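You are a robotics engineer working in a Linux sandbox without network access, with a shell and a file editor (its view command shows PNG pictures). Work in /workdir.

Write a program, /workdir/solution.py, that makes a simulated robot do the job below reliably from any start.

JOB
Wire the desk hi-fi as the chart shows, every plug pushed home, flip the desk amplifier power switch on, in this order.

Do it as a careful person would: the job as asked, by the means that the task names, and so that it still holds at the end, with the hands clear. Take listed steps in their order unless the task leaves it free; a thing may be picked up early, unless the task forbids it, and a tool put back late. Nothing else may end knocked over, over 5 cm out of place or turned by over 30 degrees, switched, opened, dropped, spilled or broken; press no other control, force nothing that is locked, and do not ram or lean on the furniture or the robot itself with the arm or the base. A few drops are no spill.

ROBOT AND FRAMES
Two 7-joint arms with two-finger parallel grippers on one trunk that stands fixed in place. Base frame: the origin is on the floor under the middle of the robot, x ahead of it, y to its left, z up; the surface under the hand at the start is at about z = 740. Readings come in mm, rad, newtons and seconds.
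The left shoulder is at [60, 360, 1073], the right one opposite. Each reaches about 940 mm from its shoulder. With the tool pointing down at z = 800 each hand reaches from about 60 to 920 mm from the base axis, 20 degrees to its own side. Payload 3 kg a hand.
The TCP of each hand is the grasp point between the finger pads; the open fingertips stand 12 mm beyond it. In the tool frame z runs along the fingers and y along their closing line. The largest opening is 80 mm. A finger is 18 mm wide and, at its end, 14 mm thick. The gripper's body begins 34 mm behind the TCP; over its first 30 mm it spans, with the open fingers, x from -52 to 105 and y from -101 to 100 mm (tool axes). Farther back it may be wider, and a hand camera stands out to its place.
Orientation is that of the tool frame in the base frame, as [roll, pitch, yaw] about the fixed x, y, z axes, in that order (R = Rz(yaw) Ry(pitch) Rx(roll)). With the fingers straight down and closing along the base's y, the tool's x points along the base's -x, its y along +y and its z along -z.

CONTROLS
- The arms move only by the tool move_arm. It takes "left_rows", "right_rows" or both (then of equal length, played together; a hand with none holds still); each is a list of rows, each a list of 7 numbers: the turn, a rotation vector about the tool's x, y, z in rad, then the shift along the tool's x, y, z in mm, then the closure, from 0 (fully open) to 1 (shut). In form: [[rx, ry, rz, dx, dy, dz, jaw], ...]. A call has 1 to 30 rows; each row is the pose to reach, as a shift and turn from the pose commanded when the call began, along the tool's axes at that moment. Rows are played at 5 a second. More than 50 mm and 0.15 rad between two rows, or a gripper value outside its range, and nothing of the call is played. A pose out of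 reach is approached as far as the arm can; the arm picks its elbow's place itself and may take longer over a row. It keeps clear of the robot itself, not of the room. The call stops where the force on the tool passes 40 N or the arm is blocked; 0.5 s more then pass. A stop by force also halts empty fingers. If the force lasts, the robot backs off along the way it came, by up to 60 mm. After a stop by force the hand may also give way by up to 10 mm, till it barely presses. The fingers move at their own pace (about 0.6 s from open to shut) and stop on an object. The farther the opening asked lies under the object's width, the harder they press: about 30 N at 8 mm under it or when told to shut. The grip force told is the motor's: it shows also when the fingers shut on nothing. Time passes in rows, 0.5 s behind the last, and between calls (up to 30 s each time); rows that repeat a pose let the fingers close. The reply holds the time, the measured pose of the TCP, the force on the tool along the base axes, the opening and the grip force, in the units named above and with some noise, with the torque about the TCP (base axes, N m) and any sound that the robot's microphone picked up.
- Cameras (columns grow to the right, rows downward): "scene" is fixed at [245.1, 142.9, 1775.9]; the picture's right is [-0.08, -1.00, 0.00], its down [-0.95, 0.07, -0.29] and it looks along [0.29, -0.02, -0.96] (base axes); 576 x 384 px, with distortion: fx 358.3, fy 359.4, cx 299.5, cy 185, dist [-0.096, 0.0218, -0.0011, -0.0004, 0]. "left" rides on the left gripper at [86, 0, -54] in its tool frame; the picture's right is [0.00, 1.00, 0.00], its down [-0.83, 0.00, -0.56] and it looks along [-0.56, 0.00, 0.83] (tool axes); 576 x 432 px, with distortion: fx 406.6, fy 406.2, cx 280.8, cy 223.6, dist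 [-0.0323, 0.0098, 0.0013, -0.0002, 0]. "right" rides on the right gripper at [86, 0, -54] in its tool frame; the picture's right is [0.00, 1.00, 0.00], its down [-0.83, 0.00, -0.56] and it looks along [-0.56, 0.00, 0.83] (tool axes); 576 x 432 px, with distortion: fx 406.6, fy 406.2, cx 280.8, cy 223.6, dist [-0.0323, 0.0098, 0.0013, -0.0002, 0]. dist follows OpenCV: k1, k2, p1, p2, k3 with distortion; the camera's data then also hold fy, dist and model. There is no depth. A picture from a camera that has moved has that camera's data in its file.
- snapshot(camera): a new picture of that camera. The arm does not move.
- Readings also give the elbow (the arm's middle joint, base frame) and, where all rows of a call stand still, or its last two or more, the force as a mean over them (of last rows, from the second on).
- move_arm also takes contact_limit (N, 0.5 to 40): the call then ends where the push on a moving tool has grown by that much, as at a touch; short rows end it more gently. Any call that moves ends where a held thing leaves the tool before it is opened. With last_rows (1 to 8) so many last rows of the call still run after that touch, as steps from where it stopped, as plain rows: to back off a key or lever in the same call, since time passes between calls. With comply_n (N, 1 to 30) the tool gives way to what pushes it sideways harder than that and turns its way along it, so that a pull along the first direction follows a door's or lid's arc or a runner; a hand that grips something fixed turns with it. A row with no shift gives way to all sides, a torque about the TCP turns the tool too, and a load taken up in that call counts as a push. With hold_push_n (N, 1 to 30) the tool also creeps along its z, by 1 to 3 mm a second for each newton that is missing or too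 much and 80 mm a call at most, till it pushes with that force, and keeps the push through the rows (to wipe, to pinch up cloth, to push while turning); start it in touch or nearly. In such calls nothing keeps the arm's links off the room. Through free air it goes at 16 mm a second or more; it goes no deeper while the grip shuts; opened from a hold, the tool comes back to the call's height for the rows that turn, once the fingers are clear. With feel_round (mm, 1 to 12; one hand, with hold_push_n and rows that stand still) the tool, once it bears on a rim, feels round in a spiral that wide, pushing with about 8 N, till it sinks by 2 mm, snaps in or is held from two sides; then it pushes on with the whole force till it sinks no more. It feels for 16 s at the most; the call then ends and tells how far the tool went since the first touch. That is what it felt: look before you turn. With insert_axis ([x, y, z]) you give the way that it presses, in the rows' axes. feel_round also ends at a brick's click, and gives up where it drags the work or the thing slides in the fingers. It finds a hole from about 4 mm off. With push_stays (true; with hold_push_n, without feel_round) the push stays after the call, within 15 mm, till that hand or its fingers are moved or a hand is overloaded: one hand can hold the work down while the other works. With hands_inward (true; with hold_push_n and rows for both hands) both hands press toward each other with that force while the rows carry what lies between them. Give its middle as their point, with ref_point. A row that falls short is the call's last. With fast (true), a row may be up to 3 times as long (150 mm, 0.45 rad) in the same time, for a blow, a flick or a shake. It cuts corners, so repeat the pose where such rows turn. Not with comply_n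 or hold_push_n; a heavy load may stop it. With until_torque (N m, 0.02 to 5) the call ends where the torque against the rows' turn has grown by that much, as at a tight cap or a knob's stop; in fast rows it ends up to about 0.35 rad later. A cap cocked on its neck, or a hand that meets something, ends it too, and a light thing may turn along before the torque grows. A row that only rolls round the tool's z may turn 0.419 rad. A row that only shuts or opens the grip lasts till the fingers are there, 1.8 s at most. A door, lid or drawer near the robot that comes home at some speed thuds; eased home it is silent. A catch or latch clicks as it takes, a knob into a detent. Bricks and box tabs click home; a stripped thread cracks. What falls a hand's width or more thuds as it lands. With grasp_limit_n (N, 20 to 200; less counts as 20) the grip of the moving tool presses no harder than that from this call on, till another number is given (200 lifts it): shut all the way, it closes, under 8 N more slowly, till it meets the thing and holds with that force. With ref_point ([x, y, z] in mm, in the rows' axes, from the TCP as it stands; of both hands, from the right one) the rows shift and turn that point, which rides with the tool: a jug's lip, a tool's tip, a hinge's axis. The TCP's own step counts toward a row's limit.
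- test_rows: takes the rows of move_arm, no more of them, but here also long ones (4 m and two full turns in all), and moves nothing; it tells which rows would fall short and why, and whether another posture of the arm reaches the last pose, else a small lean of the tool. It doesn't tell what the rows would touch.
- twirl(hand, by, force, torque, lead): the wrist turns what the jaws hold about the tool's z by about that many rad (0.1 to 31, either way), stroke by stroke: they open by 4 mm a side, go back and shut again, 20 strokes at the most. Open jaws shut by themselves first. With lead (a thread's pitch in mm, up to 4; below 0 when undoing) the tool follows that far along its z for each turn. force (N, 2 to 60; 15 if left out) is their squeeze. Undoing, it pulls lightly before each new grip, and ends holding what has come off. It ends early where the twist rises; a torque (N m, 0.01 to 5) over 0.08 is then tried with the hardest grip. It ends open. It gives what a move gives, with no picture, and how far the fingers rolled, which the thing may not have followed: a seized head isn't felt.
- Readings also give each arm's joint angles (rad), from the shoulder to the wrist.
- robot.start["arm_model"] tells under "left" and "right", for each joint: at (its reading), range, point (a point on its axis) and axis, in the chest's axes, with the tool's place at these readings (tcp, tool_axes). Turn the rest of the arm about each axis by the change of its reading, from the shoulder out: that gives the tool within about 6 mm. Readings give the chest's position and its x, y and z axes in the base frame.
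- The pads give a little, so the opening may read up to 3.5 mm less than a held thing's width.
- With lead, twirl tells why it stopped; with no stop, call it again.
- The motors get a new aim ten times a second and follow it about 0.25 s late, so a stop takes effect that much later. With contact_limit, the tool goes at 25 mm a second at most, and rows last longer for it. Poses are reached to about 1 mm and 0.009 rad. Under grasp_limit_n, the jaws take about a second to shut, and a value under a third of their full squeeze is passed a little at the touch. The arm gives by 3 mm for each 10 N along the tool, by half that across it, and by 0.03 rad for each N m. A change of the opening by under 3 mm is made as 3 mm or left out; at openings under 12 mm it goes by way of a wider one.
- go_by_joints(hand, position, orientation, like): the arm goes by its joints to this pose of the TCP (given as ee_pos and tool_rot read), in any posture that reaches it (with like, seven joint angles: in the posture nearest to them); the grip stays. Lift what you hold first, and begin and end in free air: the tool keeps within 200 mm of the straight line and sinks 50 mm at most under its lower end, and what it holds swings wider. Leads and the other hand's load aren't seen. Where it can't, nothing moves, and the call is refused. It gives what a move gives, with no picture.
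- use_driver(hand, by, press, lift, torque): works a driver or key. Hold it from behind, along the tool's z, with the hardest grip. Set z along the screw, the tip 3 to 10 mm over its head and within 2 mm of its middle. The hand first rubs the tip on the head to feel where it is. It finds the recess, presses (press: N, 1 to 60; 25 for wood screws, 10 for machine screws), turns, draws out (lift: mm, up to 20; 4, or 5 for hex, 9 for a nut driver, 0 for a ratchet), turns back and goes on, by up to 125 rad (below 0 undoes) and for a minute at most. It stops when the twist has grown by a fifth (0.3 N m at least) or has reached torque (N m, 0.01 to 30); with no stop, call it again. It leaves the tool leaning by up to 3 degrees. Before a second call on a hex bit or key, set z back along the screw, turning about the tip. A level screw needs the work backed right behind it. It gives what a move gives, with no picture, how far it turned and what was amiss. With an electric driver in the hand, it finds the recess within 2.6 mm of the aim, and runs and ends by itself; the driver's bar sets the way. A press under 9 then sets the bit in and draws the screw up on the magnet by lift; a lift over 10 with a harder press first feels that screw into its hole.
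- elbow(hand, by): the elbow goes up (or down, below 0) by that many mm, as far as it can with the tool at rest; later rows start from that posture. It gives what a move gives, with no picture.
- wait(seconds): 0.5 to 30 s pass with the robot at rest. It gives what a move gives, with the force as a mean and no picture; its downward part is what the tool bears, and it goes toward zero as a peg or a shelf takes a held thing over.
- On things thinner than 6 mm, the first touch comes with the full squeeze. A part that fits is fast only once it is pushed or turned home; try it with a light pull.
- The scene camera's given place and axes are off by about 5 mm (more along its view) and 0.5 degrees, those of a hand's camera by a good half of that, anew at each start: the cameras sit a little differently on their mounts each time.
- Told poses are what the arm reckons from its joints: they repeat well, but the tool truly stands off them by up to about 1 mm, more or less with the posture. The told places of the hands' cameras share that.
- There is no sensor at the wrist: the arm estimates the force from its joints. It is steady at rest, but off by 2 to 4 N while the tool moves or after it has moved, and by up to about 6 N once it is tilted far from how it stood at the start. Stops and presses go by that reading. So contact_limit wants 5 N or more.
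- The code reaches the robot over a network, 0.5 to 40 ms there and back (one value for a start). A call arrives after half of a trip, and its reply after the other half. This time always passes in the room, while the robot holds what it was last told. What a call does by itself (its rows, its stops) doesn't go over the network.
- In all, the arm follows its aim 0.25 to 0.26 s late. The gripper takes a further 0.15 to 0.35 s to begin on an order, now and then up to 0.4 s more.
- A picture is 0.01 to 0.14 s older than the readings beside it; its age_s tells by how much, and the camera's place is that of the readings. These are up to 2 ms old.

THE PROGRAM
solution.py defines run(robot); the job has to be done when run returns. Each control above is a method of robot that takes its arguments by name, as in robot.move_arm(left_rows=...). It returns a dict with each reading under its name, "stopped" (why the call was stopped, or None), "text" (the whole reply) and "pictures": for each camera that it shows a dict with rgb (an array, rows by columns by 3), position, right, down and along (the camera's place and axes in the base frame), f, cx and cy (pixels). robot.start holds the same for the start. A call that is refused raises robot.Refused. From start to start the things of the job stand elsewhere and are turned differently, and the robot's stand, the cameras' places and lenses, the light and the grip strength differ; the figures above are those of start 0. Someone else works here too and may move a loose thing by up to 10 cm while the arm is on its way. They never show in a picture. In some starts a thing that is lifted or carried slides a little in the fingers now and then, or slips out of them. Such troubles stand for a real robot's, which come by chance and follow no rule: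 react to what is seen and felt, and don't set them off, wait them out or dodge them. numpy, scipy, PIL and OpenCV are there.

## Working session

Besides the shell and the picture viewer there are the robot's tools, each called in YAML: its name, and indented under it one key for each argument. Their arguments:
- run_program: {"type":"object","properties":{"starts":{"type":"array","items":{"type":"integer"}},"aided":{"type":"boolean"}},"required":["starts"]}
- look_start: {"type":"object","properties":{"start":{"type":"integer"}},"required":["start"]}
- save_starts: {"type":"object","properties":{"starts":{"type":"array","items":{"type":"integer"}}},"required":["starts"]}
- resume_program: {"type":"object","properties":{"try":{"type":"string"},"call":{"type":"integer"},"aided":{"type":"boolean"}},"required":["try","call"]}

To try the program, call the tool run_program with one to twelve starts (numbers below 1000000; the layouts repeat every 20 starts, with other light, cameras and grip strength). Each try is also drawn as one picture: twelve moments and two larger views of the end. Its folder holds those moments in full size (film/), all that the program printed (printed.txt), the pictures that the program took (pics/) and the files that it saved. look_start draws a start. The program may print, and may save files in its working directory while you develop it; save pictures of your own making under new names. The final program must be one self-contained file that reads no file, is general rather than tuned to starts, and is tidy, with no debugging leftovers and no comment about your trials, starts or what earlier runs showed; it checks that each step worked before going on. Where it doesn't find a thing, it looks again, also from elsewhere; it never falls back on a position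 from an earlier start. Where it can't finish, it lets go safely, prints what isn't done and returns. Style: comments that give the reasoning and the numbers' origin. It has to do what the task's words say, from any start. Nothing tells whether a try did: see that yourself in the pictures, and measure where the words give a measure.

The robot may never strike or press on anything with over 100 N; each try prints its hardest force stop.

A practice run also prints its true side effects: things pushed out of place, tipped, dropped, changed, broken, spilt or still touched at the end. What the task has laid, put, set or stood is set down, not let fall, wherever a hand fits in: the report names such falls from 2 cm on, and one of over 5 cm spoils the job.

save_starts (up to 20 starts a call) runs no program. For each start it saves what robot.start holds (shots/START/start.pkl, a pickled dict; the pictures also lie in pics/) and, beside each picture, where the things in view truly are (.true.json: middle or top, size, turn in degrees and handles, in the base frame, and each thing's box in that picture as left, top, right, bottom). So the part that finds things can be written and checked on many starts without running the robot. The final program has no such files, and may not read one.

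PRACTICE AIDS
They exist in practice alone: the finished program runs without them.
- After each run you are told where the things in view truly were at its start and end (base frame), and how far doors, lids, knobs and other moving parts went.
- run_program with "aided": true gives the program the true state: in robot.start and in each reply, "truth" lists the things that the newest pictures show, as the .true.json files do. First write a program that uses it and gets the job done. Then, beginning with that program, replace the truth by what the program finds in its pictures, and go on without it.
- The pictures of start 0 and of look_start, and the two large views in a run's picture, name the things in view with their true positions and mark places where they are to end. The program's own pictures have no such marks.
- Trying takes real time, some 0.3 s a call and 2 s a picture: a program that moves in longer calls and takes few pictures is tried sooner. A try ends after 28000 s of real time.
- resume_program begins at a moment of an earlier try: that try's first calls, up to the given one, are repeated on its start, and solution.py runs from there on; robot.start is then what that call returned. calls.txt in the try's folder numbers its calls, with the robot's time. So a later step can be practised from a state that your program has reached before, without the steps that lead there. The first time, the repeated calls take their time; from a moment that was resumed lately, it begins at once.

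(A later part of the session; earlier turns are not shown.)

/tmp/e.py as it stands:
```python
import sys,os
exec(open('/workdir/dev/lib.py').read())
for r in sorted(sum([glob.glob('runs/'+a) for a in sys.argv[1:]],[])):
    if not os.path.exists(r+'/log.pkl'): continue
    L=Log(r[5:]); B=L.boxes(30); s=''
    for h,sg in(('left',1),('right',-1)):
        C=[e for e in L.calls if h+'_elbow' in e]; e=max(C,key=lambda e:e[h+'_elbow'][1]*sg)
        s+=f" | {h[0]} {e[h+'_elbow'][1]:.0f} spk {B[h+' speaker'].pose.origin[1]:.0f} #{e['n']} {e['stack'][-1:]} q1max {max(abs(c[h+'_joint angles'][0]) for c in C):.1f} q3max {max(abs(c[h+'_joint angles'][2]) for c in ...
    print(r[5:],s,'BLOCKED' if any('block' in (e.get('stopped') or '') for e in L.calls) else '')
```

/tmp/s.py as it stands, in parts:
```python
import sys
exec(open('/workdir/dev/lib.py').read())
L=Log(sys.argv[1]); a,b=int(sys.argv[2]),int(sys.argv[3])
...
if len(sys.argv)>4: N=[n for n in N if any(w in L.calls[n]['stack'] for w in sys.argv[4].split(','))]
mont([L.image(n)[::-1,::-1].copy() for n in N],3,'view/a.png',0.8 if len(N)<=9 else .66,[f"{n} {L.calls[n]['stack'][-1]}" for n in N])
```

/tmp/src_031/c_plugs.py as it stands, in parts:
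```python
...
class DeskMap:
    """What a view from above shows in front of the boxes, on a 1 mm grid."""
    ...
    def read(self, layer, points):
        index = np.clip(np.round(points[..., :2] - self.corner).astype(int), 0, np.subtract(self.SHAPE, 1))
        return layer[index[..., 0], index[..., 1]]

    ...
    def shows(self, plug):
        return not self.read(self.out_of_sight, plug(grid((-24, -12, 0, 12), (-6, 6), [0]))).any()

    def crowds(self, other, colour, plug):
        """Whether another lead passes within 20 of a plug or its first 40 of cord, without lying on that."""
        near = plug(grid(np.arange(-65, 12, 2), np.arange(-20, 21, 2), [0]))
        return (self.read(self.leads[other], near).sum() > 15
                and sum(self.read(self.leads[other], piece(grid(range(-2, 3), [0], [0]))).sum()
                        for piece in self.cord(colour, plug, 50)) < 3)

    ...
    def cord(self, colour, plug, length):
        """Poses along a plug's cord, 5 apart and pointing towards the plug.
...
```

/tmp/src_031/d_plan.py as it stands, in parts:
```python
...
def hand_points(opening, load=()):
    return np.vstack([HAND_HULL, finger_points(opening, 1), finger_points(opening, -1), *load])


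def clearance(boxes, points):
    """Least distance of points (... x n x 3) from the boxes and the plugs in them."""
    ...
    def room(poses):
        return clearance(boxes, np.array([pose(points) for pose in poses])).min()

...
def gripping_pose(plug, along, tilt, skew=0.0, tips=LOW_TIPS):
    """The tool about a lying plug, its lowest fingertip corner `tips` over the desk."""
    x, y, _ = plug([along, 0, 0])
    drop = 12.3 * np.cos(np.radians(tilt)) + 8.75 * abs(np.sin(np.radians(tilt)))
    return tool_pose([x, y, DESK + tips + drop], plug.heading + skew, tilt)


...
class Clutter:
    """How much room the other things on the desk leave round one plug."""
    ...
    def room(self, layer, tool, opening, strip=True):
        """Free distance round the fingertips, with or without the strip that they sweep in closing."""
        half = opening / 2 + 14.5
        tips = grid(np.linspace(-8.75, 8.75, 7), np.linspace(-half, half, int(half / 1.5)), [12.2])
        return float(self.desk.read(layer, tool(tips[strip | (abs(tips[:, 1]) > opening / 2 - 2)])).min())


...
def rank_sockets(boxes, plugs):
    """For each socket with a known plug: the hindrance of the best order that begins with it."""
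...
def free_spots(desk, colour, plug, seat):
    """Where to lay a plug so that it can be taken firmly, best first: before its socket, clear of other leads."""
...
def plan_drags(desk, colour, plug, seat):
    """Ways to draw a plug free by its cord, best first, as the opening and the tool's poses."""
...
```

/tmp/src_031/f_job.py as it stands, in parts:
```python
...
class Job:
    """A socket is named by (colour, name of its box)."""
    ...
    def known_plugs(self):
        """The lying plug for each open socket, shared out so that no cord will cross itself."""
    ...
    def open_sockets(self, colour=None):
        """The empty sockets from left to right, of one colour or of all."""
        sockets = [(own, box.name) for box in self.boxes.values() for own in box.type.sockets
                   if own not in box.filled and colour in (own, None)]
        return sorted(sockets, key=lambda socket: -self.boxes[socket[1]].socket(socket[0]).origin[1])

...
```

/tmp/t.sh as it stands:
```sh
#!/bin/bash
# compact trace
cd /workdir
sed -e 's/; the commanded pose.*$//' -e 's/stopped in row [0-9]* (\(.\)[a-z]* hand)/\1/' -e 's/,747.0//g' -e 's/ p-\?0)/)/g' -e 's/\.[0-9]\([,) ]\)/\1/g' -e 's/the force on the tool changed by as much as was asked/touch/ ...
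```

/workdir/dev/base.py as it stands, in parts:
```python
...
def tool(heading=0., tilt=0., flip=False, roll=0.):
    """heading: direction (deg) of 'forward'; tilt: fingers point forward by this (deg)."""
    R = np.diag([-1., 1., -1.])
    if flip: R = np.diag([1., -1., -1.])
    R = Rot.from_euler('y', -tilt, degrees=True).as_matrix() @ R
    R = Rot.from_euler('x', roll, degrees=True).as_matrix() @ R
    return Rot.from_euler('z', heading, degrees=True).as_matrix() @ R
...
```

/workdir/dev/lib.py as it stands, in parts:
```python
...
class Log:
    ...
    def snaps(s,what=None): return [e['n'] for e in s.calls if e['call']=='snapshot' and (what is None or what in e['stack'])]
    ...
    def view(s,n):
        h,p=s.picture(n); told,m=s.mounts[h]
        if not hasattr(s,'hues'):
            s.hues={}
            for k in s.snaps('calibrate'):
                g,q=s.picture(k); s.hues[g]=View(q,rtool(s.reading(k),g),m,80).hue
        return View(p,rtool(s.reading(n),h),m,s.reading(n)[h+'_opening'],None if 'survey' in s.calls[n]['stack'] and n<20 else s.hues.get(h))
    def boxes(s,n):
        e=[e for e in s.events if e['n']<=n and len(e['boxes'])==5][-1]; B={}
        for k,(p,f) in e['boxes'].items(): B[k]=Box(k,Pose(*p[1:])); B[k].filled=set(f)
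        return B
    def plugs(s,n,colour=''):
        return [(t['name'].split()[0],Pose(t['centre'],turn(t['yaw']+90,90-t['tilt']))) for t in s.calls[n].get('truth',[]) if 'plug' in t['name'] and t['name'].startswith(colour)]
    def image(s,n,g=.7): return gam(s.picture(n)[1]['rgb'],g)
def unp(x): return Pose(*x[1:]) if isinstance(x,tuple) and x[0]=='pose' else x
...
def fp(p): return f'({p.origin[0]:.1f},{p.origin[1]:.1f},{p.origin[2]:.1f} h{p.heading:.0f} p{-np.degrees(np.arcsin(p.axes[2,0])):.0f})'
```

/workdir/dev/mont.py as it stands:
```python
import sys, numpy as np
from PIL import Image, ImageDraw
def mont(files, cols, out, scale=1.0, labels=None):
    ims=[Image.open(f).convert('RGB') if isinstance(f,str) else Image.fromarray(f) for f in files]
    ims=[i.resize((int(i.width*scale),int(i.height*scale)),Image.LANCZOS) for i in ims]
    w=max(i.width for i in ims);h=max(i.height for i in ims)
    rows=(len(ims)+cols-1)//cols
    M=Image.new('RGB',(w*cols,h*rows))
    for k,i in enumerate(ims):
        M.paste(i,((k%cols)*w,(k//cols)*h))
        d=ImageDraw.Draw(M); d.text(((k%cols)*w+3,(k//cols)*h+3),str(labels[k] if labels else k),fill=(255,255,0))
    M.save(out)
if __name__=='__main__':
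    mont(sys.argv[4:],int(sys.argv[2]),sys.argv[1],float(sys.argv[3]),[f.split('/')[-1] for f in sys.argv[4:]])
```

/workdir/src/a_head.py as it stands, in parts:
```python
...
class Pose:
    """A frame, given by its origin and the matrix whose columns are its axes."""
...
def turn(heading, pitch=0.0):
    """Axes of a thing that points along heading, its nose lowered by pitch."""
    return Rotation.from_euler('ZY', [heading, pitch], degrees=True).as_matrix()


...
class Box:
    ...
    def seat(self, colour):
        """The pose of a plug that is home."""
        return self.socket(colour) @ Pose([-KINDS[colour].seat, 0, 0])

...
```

```bash
cd /workdir; for r in runs/031_*; do echo -n "$(basename $r):$(grep -c 'heard: snap' $r/trace.txt) "; done; echo; python3 /tmp/e.py '031*'; /tmp/t.sh 031_start73
```

```text
031_start60:10 031_start61:10 031_start62:10 031_start63:10 031_start64:10 031_start65:10 031_start67:10 031_start68:10 031_start70:10 031_start73:9 031_start75:10 031_start77:10 
031_start60  | l 508 spk 492 #39 ['take'] q1max 1.1 q3max 0.7 | r -366 spk -268 #28 ['wire_next'] q1max 1.9 q3max 1.0 
031_start61  | l 565 spk 550 #357 ['take'] q1max 2.4 q3max 2.4 | r -457 spk -214 #524 [] q1max 1.6 q3max 0.8 
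031_start62  | l 492 spk 490 #336 ['take'] q1max 1.1 q3max 0.6 | r -403 spk -264 #433 ['look_at_socket'] q1max 1.1 q3max 0.6 
031_start63  | l 411 spk 346 #18 ['look_down'] q1max 1.1 q3max 0.7 | r -436 spk -408 #96 ['take'] q1max 1.2 q3max 0.7 
031_start64  | l 498 spk 400 #402 ['check_wiring'] q1max 1.7 q3max 0.9 | r -403 spk -348 #126 ['look_down'] q1max 2.3 q3max 2.5 
031_start65  | l 473 spk 508 #294 ['feel_in'] q1max 1.2 q3max 1.0 | r -386 spk -256 #124 ['wire_next'] q1max 1.5 q3max 1.0 
031_start67  | l 489 spk 392 #182 ['wire_next'] q1max 1.4 q3max 0.8 | r -385 spk -366 #219 ['look_down'] q1max 0.9 q3max 0.6 
031_start68  | l 434 spk 354 #379 ['check_wiring'] q1max 1.2 q3max 0.8 | r -464 spk -396 #368 ['check_wiring'] q1max 0.9 q3max 0.5 
031_start70  | l 500 spk 390 #358 ['take'] q1max 1.5 q3max 0.9 | r -432 spk -360 #91 ['wire_next'] q1max 1.6 q3max 1.1 
031_start73  | l 492 spk 444 #595 ['get_clear'] q1max 1.0 q3max 0.6 | r -393 spk -310 #311 ['wire_next'] q1max 0.9 q3max 0.6 
031_start75  | l 506 spk 486 #450 ['check_wiring'] q1max 1.4 q3max 0.9 | r -440 spk -248 #435 ['check_wiring'] q1max 1.7 q3max 1.0 
031_start77  | l 469 spk 453 #469 ['check_wiring'] q1max 1.0 q3max 0.8 | r -407 spk -302 #480 ['look_at_socket'] q1max 1.1 q3max 0.8 
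#16 reach: left hand would fall short: row 1 (row 1: the arm is stretched; short by 20 mm and 0 rad; no clear posture | #24 reach: right hand would fall short: row 1 (row 1: the arm is stretched; short by 98 mm and 0 rad; no clear postur | #25 reach: right hand would fall short: row 1 (row 1: the arm is stretched; short by 65 mm and 0 rad; no clear postur | #26 reach: right hand would fall short: row 1 (row 1: the arm is stretched; short by 13 mm and 0 rad; no clear postur | 
#33 CG blue P(622,403 h10) left speaker -> G(c8 (h10 p27) o48 F) | push [1 4 8 7 9 13 17 22 22 23 23 4] True | #69 reach: left hand would fall short: row 1 (row 1: the arm is stretched; short by 52 mm and 0.07 rad; no clear postur | #70 reach: left hand would fall short: row 1 (row 1: the arm is stretched; short by 10 mm and 0.017 rad; no clear postu | 
#74 CG red P(681,31 h1) converter -> G(c63 (h1 p5) o30 loose) | 
#78 CG orange P(633,251 h9) player -> G(c0 (h9 p22) o30 F) | push [1 7 10 11 14 14 14 3] True | #109 reach: left hand would fall short: row 1 (row 1: the arm is stretched; short by 42 mm and 0.105 rad; no clear postu | #110 reach: left hand would fall short: row 1 (row 1: the arm is stretched; short by 9 mm and 0.017 rad; no clear postur | 
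#117 CG orange P(658,149 h-46) converter -> G(c34 (h-26 p19) o31 F cov) | push [7 12 12 3] True | #145 reach: left hand would fall short: row 1 (row 1: the arm is stretched; short by 36 mm and 0.122 rad; no clear postu | #146 reach: left hand would fall short: row 1 (row 1: the arm is stretched; short by 8 mm and 0.017 rad; no clear postur | 
#150 CG white P(743,86 h-10) converter -> None | 
#150 CG red P(681,31 h-1) converter -> None | 
#154 CG green P(719,-337 h-9) right speaker -> G(c8 (h-9 p27) o48 F) | push [1 4 5 6 9 12 13 15 15 3] True | #190 reach: left hand would fall short: row 1 (row 1: the arm is stretched; short by 31 mm and 0.035 rad; no clear postu | 
#193 CG white P(743,86 h-9) converter -> None | 
#193 CG red P(681,32 h-0) converter -> None | #195 reach: right hand would fall short: row 1 (row 1: the arm is stretched; short by 22 mm and 0.017 rad; no clear post | 
#198 CG white P(730,-2 h-10) amplifier -> G(c0 (h-10 p22) o30 F) | push [-1 4 11 12 16 17 17 2] True | #232 reach: left hand would fall short: row 1 (row 1: the arm is stretched; short by 31 mm and 0.035 rad; no clear postu | #233 reach: left hand would fall short: row 1 (row 1: the arm is stretched; short by 5 mm and 0 rad; no clear posture  | 
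#236 CG red P(685,30 h1) converter -> G(c18 (h1 p22) o24 F) | push [-1 5 7 9 10 13 10 13 4] True | #267 reach: left hand would fall short: row 1 (row 1: the arm is stretched; short by 29 mm and 0.14 rad; no clear postur | #268 reach: left hand would fall short: row 1 (row 1: the arm is stretched; short by 5 mm and 0.017 rad; no clear postur | 
#272 CG white P(745,90 h5) converter -> None | #274 reach: right hand would fall short: row 1 (row 1: the arm is stretched; short by 26 mm and 0.017 rad; no clear post | 
#277 CG red P(683,-50 h-52) amplifier -> G(c3 (h-52 p22) o30 F) | push [2 6 10 15 18 15 15 0] True | #312 reach: left hand would fall short: row 1 (row 1: the arm is stretched; short by 31 mm and 0.035 rad; no clear postu | #313 reach: left hand would fall short: row 1 (row 1: the arm is stretched; short by 5 mm and 0 rad; no clear posture  | 
#316 CG white P(745,90 h2) converter -> None | #318 reach: right hand would fall short: row 1 (row 1: the arm is stretched; short by 14 mm and 0.017 rad; no clear post | 
#321 CG blue P(721,-153 h-31) amplifier -> G(c0 (h-31 p27) o48 F) | push [-2 2 7 6 9 13 18 22 18 2] True | #358 reach: left hand would fall short: row 1 (row 1: the arm is stretched; short by 31 mm and 0.035 rad; no clear postu | #359 reach: left hand would fall short: row 1 (row 1: the arm is stretched; short by 4 mm and 0 rad; no clear posture  | 
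#362 CG white P(745,90 h2) converter -> None | 
#366 CG green P(739,-218 h-9) amplifier -> G(c1 (h-9 p27) o48 F) | push [1 6 7 6 8 12 17 18 18 5] True | #402 reach: left hand would fall short: row 1 (row 1: the arm is stretched; short by 29 mm and 0.035 rad; no clear postu | 
#405 CG white P(745,89 h2) converter -> None | 
#405 CG white P(745,89 h2) converter -> None | #406 reach: left hand would fall short: row 1 2 3 4 (row 1: joint 4 at its end (1 is at the shoulder); short by 166 m | #405 drag . white P(745,89 h2) converter !! the left hand fell short of its aim | #408 reach: left hand would fall short: row 1 (row 1: the arm is stretched; short by 30 mm and 0.017 rad; no clear postu | 
#411 CG white P(745,90 h2) converter -> None | 
#411 CG white P(745,90 h2) converter -> None | #418 set_down P(640,3,754 h42 p5) -> None | #411 drag . white P(745,90 h2) converter -> True | #428 reach: left hand would fall short: row 1 (row 1: the arm is stretched; short by 53 mm and 0 rad; no clear posture | #429 reach: left hand would fall short: row 1 (row 1: the arm is stretched; short by 22 mm and 0 rad; no clear posture | 
#432 CG white P(711,72 h29) converter -> None | 
#432 CG white P(711,72 h29) converter -> None | #439 set_down P(650,-66,754 h-39 p5) -> None | #432 drag . white P(711,72 h29) converter -> True | #449 reach: left hand would fall short: row 1 (row 1: the arm is stretched; short by 45 mm and 0.017 rad; no clear postu | #450 reach: left hand would fall short: row 1 (row 1: the arm is stretched; short by 12 mm and 0 rad; no clear posture | 
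#453 CG white P(695,64 h51) converter -> None | 
#453 CG white P(695,64 h51) converter -> None | #460 set_down P(667,-79,754 h75 p5) -> None | #453 drag . white P(695,64 h51) converter -> True | #470 reach: left hand would fall short: row 1 (row 1: the arm is stretched; short by 47 mm and 0 rad; no clear posture | #471 reach: left hand would fall short: row 1 (row 1: the arm is stretched; short by 16 mm and 0 rad; no clear posture | 
#474 CG white P(700,66 h51) converter -> None | 
#474 CG white P(700,66 h51) converter -> None | #481 set_down P(648,-79,754 h59 p5) -> None | #474 drag . white P(700,66 h51) converter -> True | #491 reach: left hand would fall short: row 1 (row 1: the arm is stretched; short by 53 mm and 0 rad; no clear posture | #492 reach: left hand would fall short: row 1 (row 1: the arm is stretched; short by 26 mm and 0 rad; no clear posture | 
#495 CG white P(728,31 h27) converter -> G(c5 (h27 p22) o30 F) | 
#496 CG white P(728,31 h27) converter -> G(c5 (h27 p22) o30 F) | #506 ['drag'] l: touch | #499 drag . white P(728,31 h27) converter !! the lead has caught on something | #510 ['get_clear'] l: touch | #522 ['get_clear'] l: touch | #528 ['get_clear'] l: touch | #543 ['get_clear'] l: touch | #548 ['get_clear'] l: touch | #552 ['look_down'] l: touch | #564 ['look_down'] l: touch | #569 ['look_down'] l: touch | #583 ['look_down'] l: touch | #591 ['look_down'] l: touch | #550 look_down [648  47 776.3] !! the left hand is caught in a cord | #550 look_for_plugs [[-150 -80] [-260 -80]] !! the left hand is caught in a cord | #601 reach: left hand would fall short: row 1 (row 1: the arm is stretched; short by 54 mm and 0 rad; no clear posture | #602 reach: left hand would fall short: row 1 (row 1: the arm is stretched; short by 28 mm and 0 rad; no clear posture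 | 
#605 CG white P(725,26 h29) converter -> G(c9 (h29 p22) o24 F) | 
#606 CG white P(725,26 h29) converter -> G(c9 (h29 p22) o24 F) | #621 ['set_down'] l: touch | #632 ['set_down'] l: touch | #633 ['set_down'] l: touch | #639 ['set_down'] l: touch | #640 ['set_down'] l: touch | #651 ['set_down'] l: touch | #652 ['set_down'] l: touch | #667 ['set_down'] l: touch | #616 set_down P(672,82,754 h12 p5) !! the left hand is caught in a cord | #609 drag . white P(725,26 h29) converter !! the left hand is caught in a cord | #670 ['get_clear'] l: touch | #688 reach: left hand would fall short: row 1 (row 1: the arm is stretched; short by 33 mm and 0 rad; no clear posture | 
#691 CG white P(711,94 h41) converter -> None | 
#691 CG white P(711,94 h41) converter -> None | #698 ['drag'] l: touch | #691 drag . white P(711,94 h41) converter !! the lead has caught on something | #702 ['get_clear'] l: touch | #713 ['get_clear'] l: touch | #714 ['get_clear'] l: touch | #720 ['get_clear'] l: touch | #722 ['get_clear'] l: touch | #733 ['get_clear'] l: touch | #757 reach: left hand would fall short: row 1 (row 1: the arm is stretched; short by 39 mm and 0 rad; no clear posture | 
#760 CG white P(699,69 h44) converter -> G(c8 (h44 p22) o30 F cov) | 
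#761 CG white P(699,69 h44) converter -> G(c8 (h44 p22) o30 F cov) | #771 set_down P(655,85,754 h11 p5) -> None | #764 drag . white P(699,69 h44) converter -> True | #781 reach: left hand would fall short: row 1 (row 1: the arm is stretched; short by 22 mm and 0 rad; no clear posture | 
#784 CG white P(729,77 h24) converter -> None | 
#784 CG white P(729,77 h24) converter -> None | #791 set_down P(636,72,754 h16 p5) -> None | #784 drag . white P(729,77 h24) converter -> True | #801 reach: left hand would fall short: row 1 (row 1: the arm is stretched; short by 21 mm and 0 rad; no clear posture | 
#804 CG white P(748,74 h-1) converter -> None | 
#804 CG white P(748,74 h-1) converter -> None | #811 set_down P(631,17,754 h7 p5) -> None | #804 drag . white P(748,74 h-1) converter -> True | #821 reach: left hand would fall short: row 1 (row 1: the arm is stretched; short by 31 mm and 0 rad; no clear posture | 
#824 CG white P(723,32 h8) converter -> G(c9 (h8 p22) o24 F) | 
#825 CG white P(723,32 h8) converter -> G(c9 (h8 p22) o24 F) | #835 set_down P(637,-25,754 h8 p5) -> None | #828 drag . white P(723,32 h8) converter -> True | #845 reach: left hand would fall short: row 1 (row 1: the arm is stretched; short by 37 mm and 0 rad; no clear posture | #846 reach: left hand would fall short: row 1 (row 1: the arm is stretched; short by 10 mm and 0 rad; no clear posture | 
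#849 CG white P(722,18 h2) converter -> G(c26 (h-18 p22) o31 F) | 
#850 CG white P(722,18 h2) converter -> G(c26 (h-18 p22) o31 F) | #860 set_down P(627,61,754 h2 p5) -> None | #853 drag . white P(722,18 h2) converter -> True | #870 reach: left hand would fall short: row 1 (row 1: the arm is stretched; short by 26 mm and 0 rad; no clear posture | 
#873 CG white P(719,50 h0) converter -> G(c7 (h0 p22) o30 F) | 
#874 CG white P(719,50 h0) converter -> G(c7 (h0 p22) o30 F) | #884 set_down P(626,5,754 h0 p5) -> None | #877 drag . white P(719,50 h0) converter -> True | #894 reach: left hand would fall short: row 1 (row 1: the arm is stretched; short by 36 mm and 0 rad; no clear posture | #895 reach: left hand would fall short: row 1 (row 1: the arm is stretched; short by 9 mm and 0 rad; no clear posture  | 
#898 CG white P(713,19 h7) converter -> G(c13 (h7 p22) o24 F) | 
#899 CG white P(713,19 h7) converter -> G(c13 (h7 p22) o24 F) | #909 set_down P(663,85,754 h-1 p5) -> None | #902 drag . white P(713,19 h7) converter -> True | #919 reach: left hand would fall short: row 1 (row 1: the arm is stretched; short by 26 mm and 0 rad; no clear posture | 
#922 CG white P(726,47 h-6) converter -> G(c15 (h14 p22) o38 F) | 
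#923 CG white P(726,47 h-6) converter -> G(c15 (h14 p22) o38 F) | #933 set_down P(623,23,754 h-14 p5) -> None | #926 drag . white P(726,47 h-6) converter -> True | #943 reach: left hand would fall short: row 1 (row 1: the arm is stretched; short by 40 mm and 0 rad; no clear posture | #944 reach: left hand would fall short: row 1 (row 1: the arm is stretched; short by 15 mm and 0 rad; no clear posture | 
#947 CG white P(721,9 h-19) converter -> G(c40 (h-29 p13) o23 F) | 
#948 CG white P(721,9 h-19) converter -> G(c40 (h-29 p13) o23 F) | #958 set_down P(618,44,754 h-19 p5) -> None | #951 drag . white P(721,9 h-19) converter -> True | #968 reach: left hand would fall short: row 1 (row 1: the arm is stretched; short by 46 mm and 0 rad; no clear posture | #969 reach: left hand would fall short: row 1 (row 1: the arm is stretched; short by 20 mm and 0 rad; no clear posture | 
#972 CG white P(711,-1 h-28) converter -> None | 
#972 CG white P(711,-1 h-28) converter -> None | #979 set_down P(690,88,754 h-29 p5) -> None | #972 drag . white P(711,-1 h-28) converter -> True | #989 reach: left hand would fall short: row 1 (row 1: the arm is stretched; short by 23 mm and 0 rad; no clear posture | 
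#992 CG white P(736,59 h-25) converter -> None | 
#992 CG white P(736,59 h-25) converter -> None | #999 set_down P(651,22,754 h-17 p5) -> None | #992 drag . white P(736,59 h-25) converter -> True | #1009 reach: left hand would fall short: row 1 (row 1: the arm is stretched; short by 46 mm and 0 rad; no clear posture | #1010 reach: left hand would fall short: row 1 (row 1: the arm is stretched; short by 20 mm and 0 rad; no clear posture | 
#1013 CG white P(716,-1 h-29) converter -> G(c85 (h16 p22) o50 loose) | 
#1014 CG white P(716,-1 h-29) converter -> G(c85 (h16 p22) o50 loose) | #1022 set_down P(657,83,754 h-29 p5) -> None | #1015 drag . white P(716,-1 h-29) converter -> True | 
```

View /workdir/runs/031_start73/film.png

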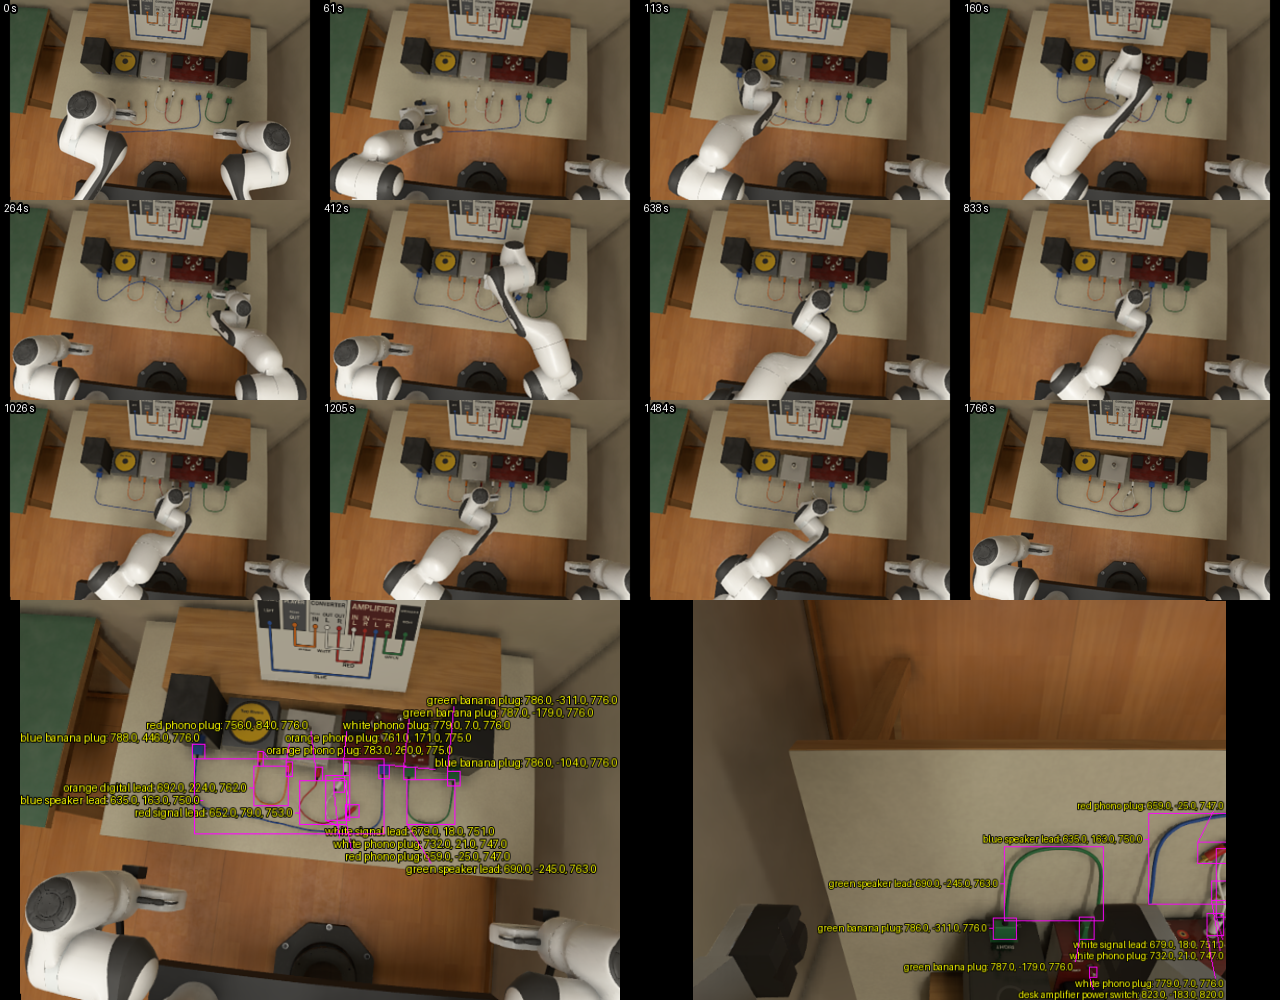

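```bash
cd /workdir; cat /tmp/s.py; cat > /tmp/v2.py <<'E'
import sys
exec(open('/workdir/dev/lib.py').read())
L=Log(sys.argv[1]); N=[int(a) for a in sys.argv[2:]]
S=L.snaps('look_down'); ims=[]
for n in N:
    n=max(k for k in S if k<=n); im=L.image(n)[::-1,::-1].copy(); cv2.putText(im,str(n),(5,25),0,0.8,(255,255,0),2); ims.append(cv2.resize(im,None,fx=.8,fy=.8,interpolation=cv2.INTER_AREA))
while len(ims)%3: ims.append(ims[0]*0)
cv2.imwrite('view/a.png',np.vstack([np.hstack(ims[i:i+3]) for i in range(0,len(ims),3)])[...,::-1])
E
python3 /tmp/v2.py 031_start73 74 150 198 236 272 405 432 453 495
```

```text
import sys
exec(open('/workdir/dev/lib.py').read())
L=Log(sys.argv[1]); a,b=int(sys.argv[2]),int(sys.argv[3])
N=[n for n in L.snaps() if a<=n<=b]
if len(sys.argv)>4: N=[n for n in N if any(w in L.calls[n]['stack'] for w in sys.argv[4].split(','))]
mont([L.image(n)[::-1,::-1].copy() for n in N],3,'view/a.png',0.8 if len(N)<=9 else .66,[f"{n} {L.calls[n]['stack'][-1]}" for n in N])
```

View /workdir/view/a.png

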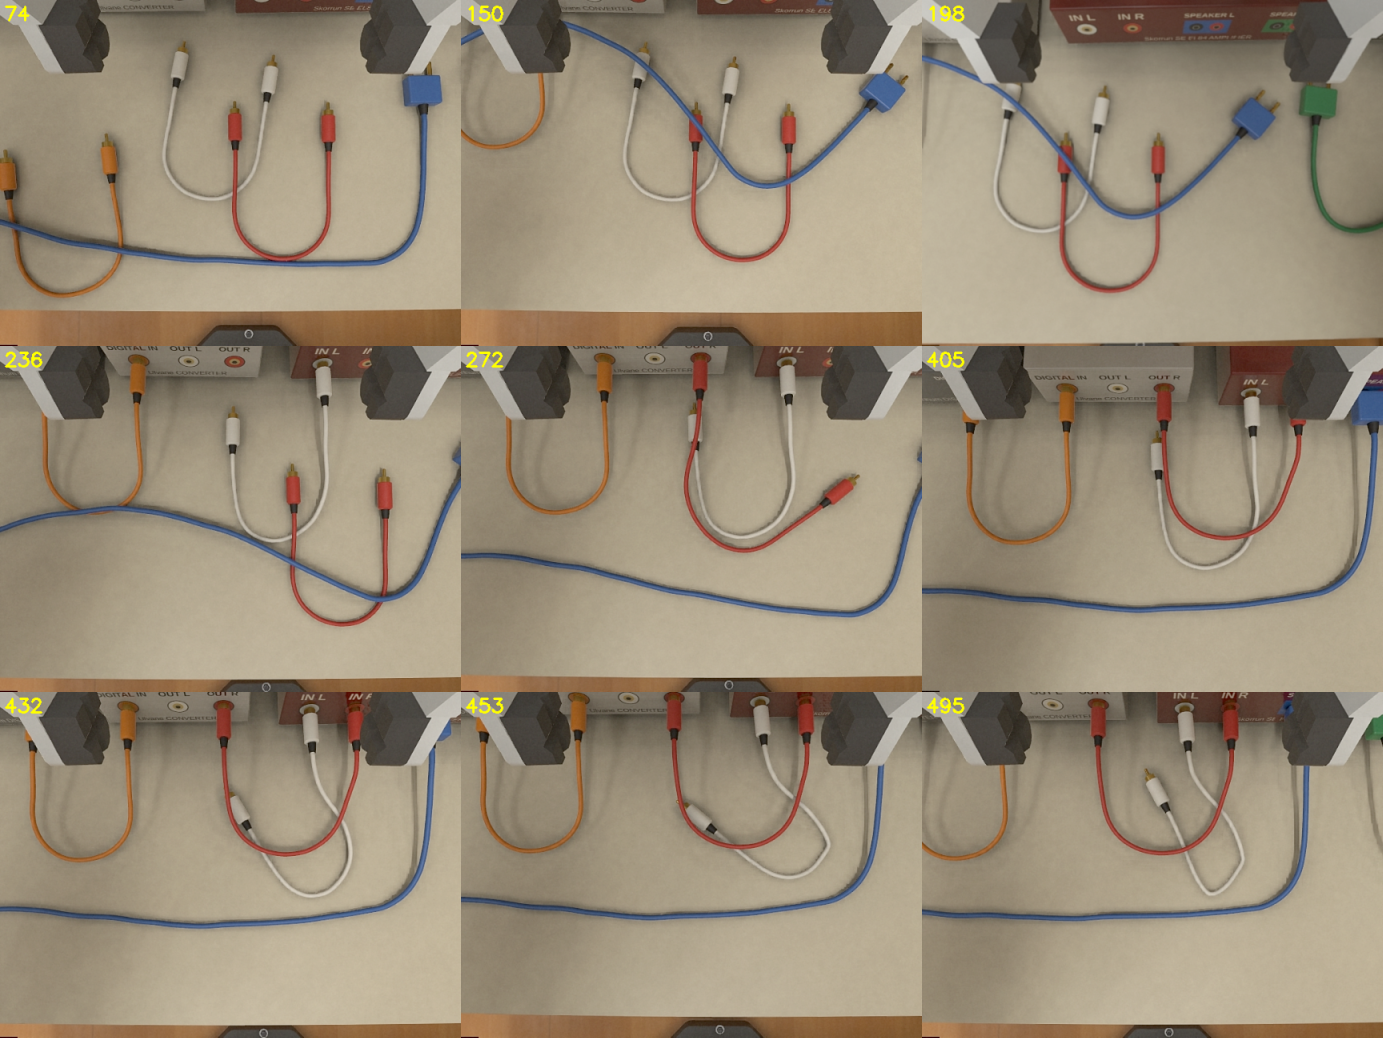

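```bash
cd /workdir; cat > /tmp/v3.py <<'E'
import sys
exec(open('/workdir/dev/lib.py').read())
L=Log(sys.argv[1])
for n in map(int,sys.argv[2:]):
    e=[e for e in L.events if e['n']<=n][-1]
    class R: pass
    J=Job.__new__(Job); J.boxes=L.boxes(n); J.loose={c:[unp(p) for p in l] for c,l in e['loose'].items()}
    K=J.known_plugs(); H=rank_sockets(J.boxes,K)
    k=max(k for k in L.snaps('look_down') if k<=n); v=L.view(k); d=DeskMap(v,J.boxes,v.tool.origin)
    print(n,e['event'],k)
    for s in K: print('  ',s,fp(K[s]),round(H[s],2),[o for o,_ in J.open_sockets() if o!=s[0] and d.shows(K[s]) and d.crowds(o,s[0],K[s])])
E
python3 /tmp/v3.py 031_start73 33 74 198 236 272
```

```text
33 look_down 33
   ('orange', 'player') (634.7,251.6,747.0 h9 p-0) 0.15 []
   ('orange', 'converter') (651.0,152.5,747.0 h9 p-0) 0.15 []
   ('white', 'converter') (745.0,86.2,747.0 h-9 p-0) 0.66 []
   ('white', 'amplifier') (729.8,-2.4,747.0 h-9 p-0) 1.28 []
   ('red', 'converter') (682.9,31.7,747.0 h1 p-0) 2.16 []
   ('red', 'amplifier') (681.7,-58.1,747.0 h-1 p-0) 0.71 []
   ('green', 'amplifier') (739.2,-218.2,747.0 h-9 p-0) 1.94 []
   ('green', 'right speaker') (720.2,-335.9,747.0 h-9 p-0) 0.15 []
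   ('blue', 'left speaker') (622.9,403.7,747.0 h10 p-0) 0.15 []
   ('blue', 'amplifier') (721.3,-152.8,747.0 h10 p-0) 0.19 []
74 look_down 74
   ('orange', 'player') (634.7,251.6,747.0 h9 p-0) 0.15 []
   ('orange', 'converter') (649.5,152.5,747.0 h9 p-0) 0.15 []
   ('white', 'converter') (743.1,86.3,747.0 h-10 p-0) 0.62 []
   ('white', 'amplifier') (728.3,-2.4,747.0 h-9 p-0) 1.29 []
   ('red', 'converter') (681.4,31.9,747.0 h1 p-0) 2.15 ['white', 'white']
   ('red', 'amplifier') (680.2,-58.1,747.0 h-1 p-0) 0.71 []
   ('green', 'amplifier') (739.2,-218.2,747.0 h-9 p-0) 1.94 []
   ('green', 'right speaker') (720.2,-335.9,747.0 h-9 p-0) 0.15 []
   ('blue', 'amplifier') (721.3,-152.8,747.0 h10 p-0) 2.81 []
198 look_down 198
   ('white', 'converter') (743.6,86.6,747.0 h-9 p-0) 0.16 []
   ('white', 'amplifier') (730.0,-2.8,747.0 h-10 p-0) 1.41 ['blue']
   ('red', 'converter') (682.7,30.6,747.0 h-2 p-0) 2.16 ['white', 'white', 'blue']
   ('red', 'amplifier') (681.8,-58.6,747.0 h-1 p-0) 0.69 []
   ('green', 'amplifier') (738.9,-219.3,747.0 h-9 p-0) 1.98 []
   ('blue', 'amplifier') (722.1,-153.7,747.0 h-41 p-0) 1.98 []
236 look_down 236
   ('white', 'converter') (742.3,88.4,747.0 h-1 p-0) 1.38 []
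   ('red', 'converter') (685.1,30.3,747.0 h1 p-0) 3.48 ['white']
   ('red', 'amplifier') (680.3,-58.5,747.0 h-1 p-0) 1.39 []
   ('green', 'amplifier') (738.9,-219.3,747.0 h-9 p-0) 3.14 []
   ('blue', 'amplifier') (722.1,-153.7,747.0 h-41 p-0) 3.24 []
272 choose_grasp 272
   ('white', 'converter') (745.0,90.0,747.0 h5 p-0) 2.06 ['red']
   ('red', 'amplifier') (682.3,-49.9,747.0 h-52 p-0) 2.08 ['white']
   ('green', 'amplifier') (738.9,-219.3,747.0 h-9 p-0) 3.82 []
   ('blue', 'amplifier') (722.1,-153.7,747.0 h-41 p-0) 3.43 []
```

```bash
cd /workdir; cat /tmp/j.py; python3 /tmp/j.py 031_start73 400 420 left; cat > /tmp/v4.py <<'E'
import sys
exec(open('/workdir/dev/lib.py').read())
L=Log(sys.argv[1]); colour,name=sys.argv[2],sys.argv[3]
for n in map(int,sys.argv[4:]):
    B=L.boxes(n); k=max(k for k in L.snaps('look_down') if k<=n); v=L.view(k); d=DeskMap(v,B,v.tool.origin)
    p=d.plugs(colour)[0]; print(k,fp(p)); cl=Clutter(d,colour,p)
    for length,piece in list(zip(itertools.count(0,5),d.cord(colour,p,130)))[3::2]:
        pinch=gripping_pose(piece@Pose([0,0,0],turn(180*(abs(piece.heading)>90))),0,5)
        print('  ',length,fp(piece),round(cl.room(cl.to_other_leads,pinch,17),1),round(cl.room(cl.to_fixed_leads,pinch,17),1),round(float(clearance(B,pinch(hand_points(17)))),1))
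    for o,*w in plan_drags(d,colour,p,B[name].seat(colour)): print('  drag',o,[fp(x) for x in w])
    print([fp(s) for s in free_spots(d,colour,p,B[name].seat(colour))[:6]])
print(L.calls[406]['text'][:600])
E
python3 /tmp/v4.py 031_start73 white converter 405 411
```

```text
import sys
exec(open('/workdir/dev/lib.py').read())
L=Log(sys.argv[1]); a,b=int(sys.argv[2]),int(sys.argv[3]); h=sys.argv[4]
for e in L.calls[a:b+1]:
    if h+'_ee_pos' in e:
        t=rtool(e,h); tilt=np.degrees(np.arcsin(t.axes[:2,2]@ahead(t.heading)[:2]))
        print(e['n'],e['call'][:4],e['stack'][-1:],np.round(t.origin),'h%.0f t%.0f'%(t.heading,tilt),'F',np.round(e[h+'_ft_force']),'q',np.round(e[h+'_joint angles'],2),'E',np.round(e[h+'_elbow']),(e.get('stopped') or '')[10:90])
400 move ['wire_next'] [ 401.  390. 1081.] h0 t-0 F [-1. -3.  1.] q [ 0.04 -0.67 -0.11  2.66 -0.07  1.15 -0.02] E [ -70.  374. 1372.] 
401 move ['wire_next'] [ 401.  390. 1081.] h0 t-0 F [-1. -2.  1.] q [ 0.04 -0.67 -0.11  2.66 -0.07  1.15 -0.02] E [ -70.  374. 1372.] 
404 move ['look_down'] [704.  90. 970.] h0 t-28 F [ 0. -1. -0.] q [ 0.35  1.18 -0.03  0.41  0.2   2.    0.38] E [ 365.  252. 1117.] 
407 move ['drag'] [697.  99. 973.] h-0 t-27 F [-0. -2. -2.] q [ 0.34  1.34 -0.1   0.11  0.27  2.14  0.38] E [ 371.  259. 1067.] 
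410 move ['look_down'] [705.  92. 970.] h0 t-28 F [ 0. -0. -1.] q [ 0.36  1.18 -0.1   0.42  0.26  2.    0.36] E [ 365.  253. 1118.] 
413 move ['drag'] [651.  71. 809.] h42 t5 F [-1. -2.  2.] q [ 0.8   0.72 -0.36  1.8   0.26  0.64  1.05] E [ 266.  188. 1259.] 
414 move ['drag'] [650.  73. 771.] h42 t5 F [-2.  0.  1.] q [ 0.79  0.8  -0.34  1.77  0.28  0.6   1.05] E [ 278.  180. 1237.] 
415 move ['drag'] [650.  73. 754.] h42 t5 F [-2. -1.  2.] q [ 0.78  0.84 -0.32  1.76  0.29  0.57  1.05] E [ 283.  178. 1227.] 
416 move ['drag'] [650.  73. 754.] h42 t5 F [-1. -1.  2.] q [ 0.78  0.83 -0.33  1.77  0.29  0.56  1.05] E [ 282.  177. 1227.] 
417 move ['drag'] [650.  73. 754.] h42 t5 F [-1. -1.  2.] q [ 0.78  0.83 -0.33  1.77  0.29  0.56  1.05] E [ 282.  177. 1227.] 
418 move ['drag'] [640.   4. 759.] h42 t5 F [ 0. -1.  2.] q [ 0.85  0.88 -0.32  1.65  0.28  0.64  1.16] E [ 273.  156. 1213.] 
419 move ['set_down'] [640.   2. 756.] h42 t5 F [ 0. -0.  2.] q [ 0.85  0.89 -0.32  1.63  0.27  0.65  1.16] E [ 274.  155. 1211.] 
420 move ['set_down'] [641.   3. 756.] h42 t5 F [0. 0. 2.] q [ 0.85  0.89 -0.32  1.63  0.27  0.65  1.16] E [ 274.  155. 1210.] 
405 (745.8,89.9,747.0 h2 p-0)
   15 (706.4,88.4,747.0 h2 p-0) 0.0 0.0 20.4
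   25 (696.4,87.4,747.0 h10 p-0) 0.0 0.0 20.4
   35 (686.6,85.6,747.0 h10 p-0) 0.0 0.0 21.5
   45 (676.8,83.8,747.0 h10 p-0) 0.0 0.0 31.3
   55 (666.9,82.1,747.0 h10 p-0) 0.0 0.0 41.1
   65 (657.5,79.0,747.0 h26 p-0) 1.0 1.0 37.8
   75 (649.7,72.8,747.0 h42 p-0) 3.6 3.6 28.4
   85 (643.2,65.2,747.0 h50 p-0) 5.6 5.6 26.4
   95 (638.6,56.3,747.0 h66 p-0) 7.2 7.2 19.2
   105 (637.9,46.4,747.0 h90 p-0) 5.0 5.0 19.9
   115 (638.6,36.4,747.0 h98 p-0) 2.0 2.0 23.0
   125 (642.1,27.1,747.0 h114 p-0) 0.0 0.0 23.7
  drag 17.0 ['(649.7,72.8,753.8 h42 p5)', '(649.7,72.8,758.8 h42 p5)', '(640.1,3.5,758.8 h42 p5)']
['(664.1,122.1,747.0 h-1 p-0)', '(664.3,130.1,747.0 h-1 p-0)', '(672.3,130.0,747.0 h-1 p-0)', '(672.1,122.0,747.0 h-1 p-0)', '(680.3,129.9,747.0 h-1 p-0)', '(712.3,129.4,747.0 h-1 p-0)']
411 (745.8,90.2,747.0 h2 p-0)
   15 (706.4,88.9,747.0 h2 p-0) 0.0 0.0 20.4
   25 (696.5,87.1,747.0 h10 p-0) 0.0 0.0 20.4
   35 (686.6,86.1,747.0 h10 p-0) 0.0 0.0 21.5
   45 (676.8,84.3,747.0 h10 p-0) 0.0 0.0 31.3
   55 (667.1,81.9,747.0 h18 p-0) 0.0 0.0 40.5
   65 (657.6,78.8,747.0 h18 p-0) 1.0 1.0 50.0
   75 (649.7,72.7,747.0 h42 p-0) 3.6 3.6 28.5
   85 (643.3,65.0,747.0 h50 p-0) 5.4 5.4 26.5
   95 (639.9,55.7,747.0 h74 p-0) 6.4 6.4 24.3
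   105 (638.5,45.8,747.0 h82 p-0) 5.0 5.0 20.1
   115 (639.2,35.8,747.0 h98 p-0) 2.0 2.0 22.3
   125 (642.6,26.4,747.0 h114 p-0) 0.0 0.0 24.6
  drag 17.0 ['(649.7,72.7,753.8 h42 p5)', '(649.7,72.7,758.8 h42 p5)', '(640.0,3.4,758.8 h42 p5)']
  drag 17.0 ['(638.5,45.8,753.8 h82 p5)', '(638.5,45.8,758.8 h82 p5)', '(632.9,6.2,758.8 h82 p5)']
['(664.1,122.1,747.0 h-1 p-0)', '(664.3,130.1,747.0 h-1 p-0)', '(672.3,130.0,747.0 h-1 p-0)', '(672.1,122.0,747.0 h-1 p-0)', '(680.3,129.9,747.0 h-1 p-0)', '(712.3,129.4,747.0 h-1 p-0)']
left hand would fall short: row 1, 2, 3, 4 (row 1: joint 4 at its end (1 is at the shoulder); short by 166.0 mm and 0.838 rad; another posture of the arm reaches the last pose)
```

```bash
cd /workdir; grep -c "fell short" runs/02[5-9]*/trace.txt runs/03*/trace.txt | grep -v ":0"; python3 /tmp/v4.py 031_start73 white converter 495 605 2>&1 | grep -v "^left"; cat /tmp/c.py; python3 /tmp/c.py 031_start73 500 600 left | cut -c1-170 | awk 'NR<14 || /touch/ || NR%6==0'
```

```text
runs/031_start73/trace.txt:2
495 (728.1,31.7,747.0 h27 p-0)
   15 (693.0,13.6,747.0 h27 p-0) 7.0 7.0 14.6
   25 (683.6,10.3,747.0 h19 p-0) 0.0 0.0 21.0
   35 (674.7,5.7,747.0 h27 p-0) 0.0 0.0 26.2
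   45 (665.3,2.5,747.0 h19 p-0) 0.0 0.0 39.4
   55 (655.8,-0.8,747.0 h19 p-0) 4.2 4.2 48.9
   65 (646.6,-4.8,747.0 h27 p-0) 13.8 13.8 48.6
   75 (638.1,-10.0,747.0 h35 p-0) 8.2 8.2 46.4
   85 (630.4,-16.3,747.0 h43 p-0) 0.0 0.0 44.8
   95 (626.6,-25.4,747.0 h75 p-0) 0.0 0.0 29.2
   105 (624.0,-35.1,747.0 h75 p-0) 0.0 0.0 31.9
   115 (621.5,-44.7,747.0 h75 p-0) 0.0 0.0 33.5
   125 (618.9,-54.4,747.0 h75 p-0) 0.0 0.0 36.2
  drag 17.0 ['(693.0,13.6,753.8 h27 p5)', '(657.5,-4.7,758.8 h27 p5)', '(680.3,95.7,758.8 h2 p5)']
  drag 28.0 ['(693.0,13.6,753.8 h27 p5)', '(657.5,-4.7,758.8 h27 p5)', '(680.3,95.7,758.8 h2 p5)']
['(664.3,130.1,747.0 h-1 p-0)', '(664.1,122.1,747.0 h-1 p-0)', '(672.3,130.0,747.0 h-1 p-0)', '(680.3,129.9,747.0 h-1 p-0)', '(672.1,122.0,747.0 h-1 p-0)', '(688.3,129.8,747.0 h-1 p-0)']
605 (725.3,26.2,747.0 h29 p-0)
   15 (690.9,7.0,747.0 h37 p-0) 12.8 12.8 6.3
   25 (681.8,2.7,747.0 h21 p-0) 3.2 3.2 22.9
   35 (672.5,-0.9,747.0 h21 p-0) 0.0 0.0 32.3
   45 (663.2,-4.5,747.0 h21 p-0) 0.0 0.0 41.7
   55 (654.1,-8.7,747.0 h29 p-0) 0.0 0.0 40.5
   65 (645.4,-13.6,747.0 h29 p-0) 0.0 0.0 47.9
   75 (637.0,-19.0,747.0 h37 p-0) 6.0 6.0 45.3
   85 (629.5,-25.6,747.0 h45 p-0) 0.0 0.0 43.8
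   95 (623.5,-33.6,747.0 h53 p-0) 0.0 0.0 42.5
   105 (617.5,-41.6,747.0 h53 p-0) 0.0 0.0 48.6
   115 (611.5,-49.6,747.0 h53 p-0) 0.0 0.0 54.8
   125 (605.5,-57.6,747.0 h53 p-0) 0.0 0.0 60.9
  drag 17.0 ['(690.9,7.0,753.8 h37 p5)', '(655.9,-12.5,758.8 h37 p5)', '(672.7,91.9,758.8 h12 p5)']
  drag 17.0 ['(681.8,2.7,753.8 h21 p5)', '(646.9,-16.7,758.8 h21 p5)', '(678.8,92.0,758.8 h-4 p5)']
  drag 28.0 ['(690.9,7.0,753.8 h37 p5)', '(655.9,-12.5,758.8 h37 p5)', '(672.7,91.9,758.8 h12 p5)']
  drag 17.0 ['(637.0,-19.0,753.8 h37 p5)', '(637.0,-19.0,758.8 h37 p5)', '(585.7,28.6,758.8 h37 p5)']
  drag 28.0 ['(637.0,-19.0,753.8 h37 p5)', '(637.0,-19.0,758.8 h37 p5)', '(585.7,28.6,758.8 h37 p5)']
['(663.8,118.3,747.0 h1 p-0)', '(663.7,126.3,747.0 h1 p-0)', '(671.8,118.4,747.0 h1 p-0)', '(671.7,126.4,747.0 h1 p-0)', '(663.9,110.3,747.0 h1 p-0)', '(679.8,118.4,747.0 h1 p-0)']
import sys
exec(open('/workdir/dev/lib.py').read())
L=Log(sys.argv[1]); a,b=int(sys.argv[2]),int(sys.argv[3]); h=sys.argv[4]
for e in L.calls[a:b+1]:
    if h+'_ee_pos' in e:
        t=rtool(e,h); tilt=np.degrees(np.arcsin(t.axes[:2,2]@ahead(t.heading)[:2]))
        print(e['n'],e['call'][:4],e['stack'][-1:],np.round(t.origin,1),'h%.0f t%.0f'%(t.heading,tilt),'F',np.round(e[h+'_ft_force']),'o',e[h+'_opening'],'g',e[h+'_grasp_force'],(e.get('stopped') or '')[17:70], *( [fp(p) for c,p in L.plugs(e['n'],sys.argv[5])] if len(sys.argv)>5 and e['call']=='snapshot' else []))
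501 move ['drag'] [693.2  14.4 808.1] h27 t5 F [-2. -1.  3.] o 17.4 g 0.1 
502 move ['drag'] [692.6  13.1 771.2] h27 t5 F [-1. -1.  1.] o 17.4 g 0.0 
503 move ['drag'] [692.7  13.8 754.4] h27 t5 F [-2. -1.  2.] o 17.4 g 0.1 
504 move ['drag'] [693.6  13.6 754.6] h27 t5 F [-2. -1.  2.] o 13.3 g 0.0 
505 move ['drag'] [693.6  13.6 754.6] h27 t5 F [-2. -1.  2.] o 2.6 g 43.6 
506 move ['drag'] [675.1   2.4 759.9] h27 t5 F [ 4. -2.  3.] o 2.6 g 43.5 (left hand): the force on the tool changed by as much
507 move ['get_clear'] [676.2   3.1 760.3] h28 t5 F [-0. -2.  2.] o 11.5 g 0.1 
508 move ['get_clear'] [675.8   3.2 760.5] h28 t5 F [ 1. -1.  1.] o 15.2 g 0.1 
509 move ['get_clear'] [675.7   3.2 760.5] h28 t5 F [ 1. -2.  1.] o 15.2 g 0.0 
510 move ['get_clear'] [673.7   2.5 793.1] h27 t5 F [ 5. -1. -1.] o 15.2 g 0.1 (left hand): the force on the tool changed by as much
511 move ['get_clear'] [674.1   3.3 778.6] h27 t5 F [ 2. -1.  1.] o 15.5 g 0.1 
512 move ['get_clear'] [675.7   3.1 761. ] h27 t5 F [ 1. -0.  2.] o 15.5 g 0.1 
513 move ['get_clear'] [675.7   3.1 761.1] h27 t5 F [ 2. -1.  1.] o 17.0 g 0.1 
518 move ['get_clear'] [675.7   3.3 761.1] h27 t5 F [ 1. -1.  1.] o 24.4 g 0.0 
524 move ['get_clear'] [675.2   2.6 761. ] h27 t5 F [ 1. -0.  1.] o 24.4 g 0.1 
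530 move ['get_clear'] [676.1   3.4 760.5] h28 t5 F [-1. -2.  2.] o 24.4 g 0.0 
536 move ['get_clear'] [676.6   2.8 759.9] h27 t5 F [-0. -2.  1.] o 24.4 g 0.2 
542 move ['get_clear'] [676.1   2.4 760.1] h27 t5 F [-2. -1.  2.] o 24.4 g 0.0 
548 move ['get_clear'] [673.    3.5 798.2] h27 t5 F [3. 0. 0.] o 16.3 g 0.8 (left hand): the force on the tool changed by as much
555 move ['look_down'] [676.    2.7 761.2] h28 t5 F [-1. -0.  1.] o 20.0 g 0.0 
561 move ['look_down'] [677.7   3.2 762.4] h28 t5 F [ 0. -1.  1.] o 29.6 g 0.0 
567 move ['look_down'] [676.    3.  762.4] h28 t6 F [ 6. -1.  2.] o 28.9 g 0.1 
573 move ['look_down'] [677.5   4.2 762.1] h27 t5 F [1. 1. 2.] o 32.6 g 0.1 
579 move ['look_down'] [677.6   4.  762.3] h27 t5 F [ 1. -0.  2.] o 34.0 g 0.1 
585 move ['look_down'] [675.8   4.  762.2] h28 t5 F [7. 1. 4.] o 34.0 g 0.1 
591 move ['look_down'] [ 6.667e+02 -8.000e-01  8.355e+02] h27 t6 F [ 3. -1. -0.] o 17.4 g 0.1 (left hand): the force on the tool changed by as much
597 elbo ['get_clear'] [ 400.1  390.1 1078.5] h-0 t0 F [-1. -3.  2.] o 79.9 g 0.0 
```

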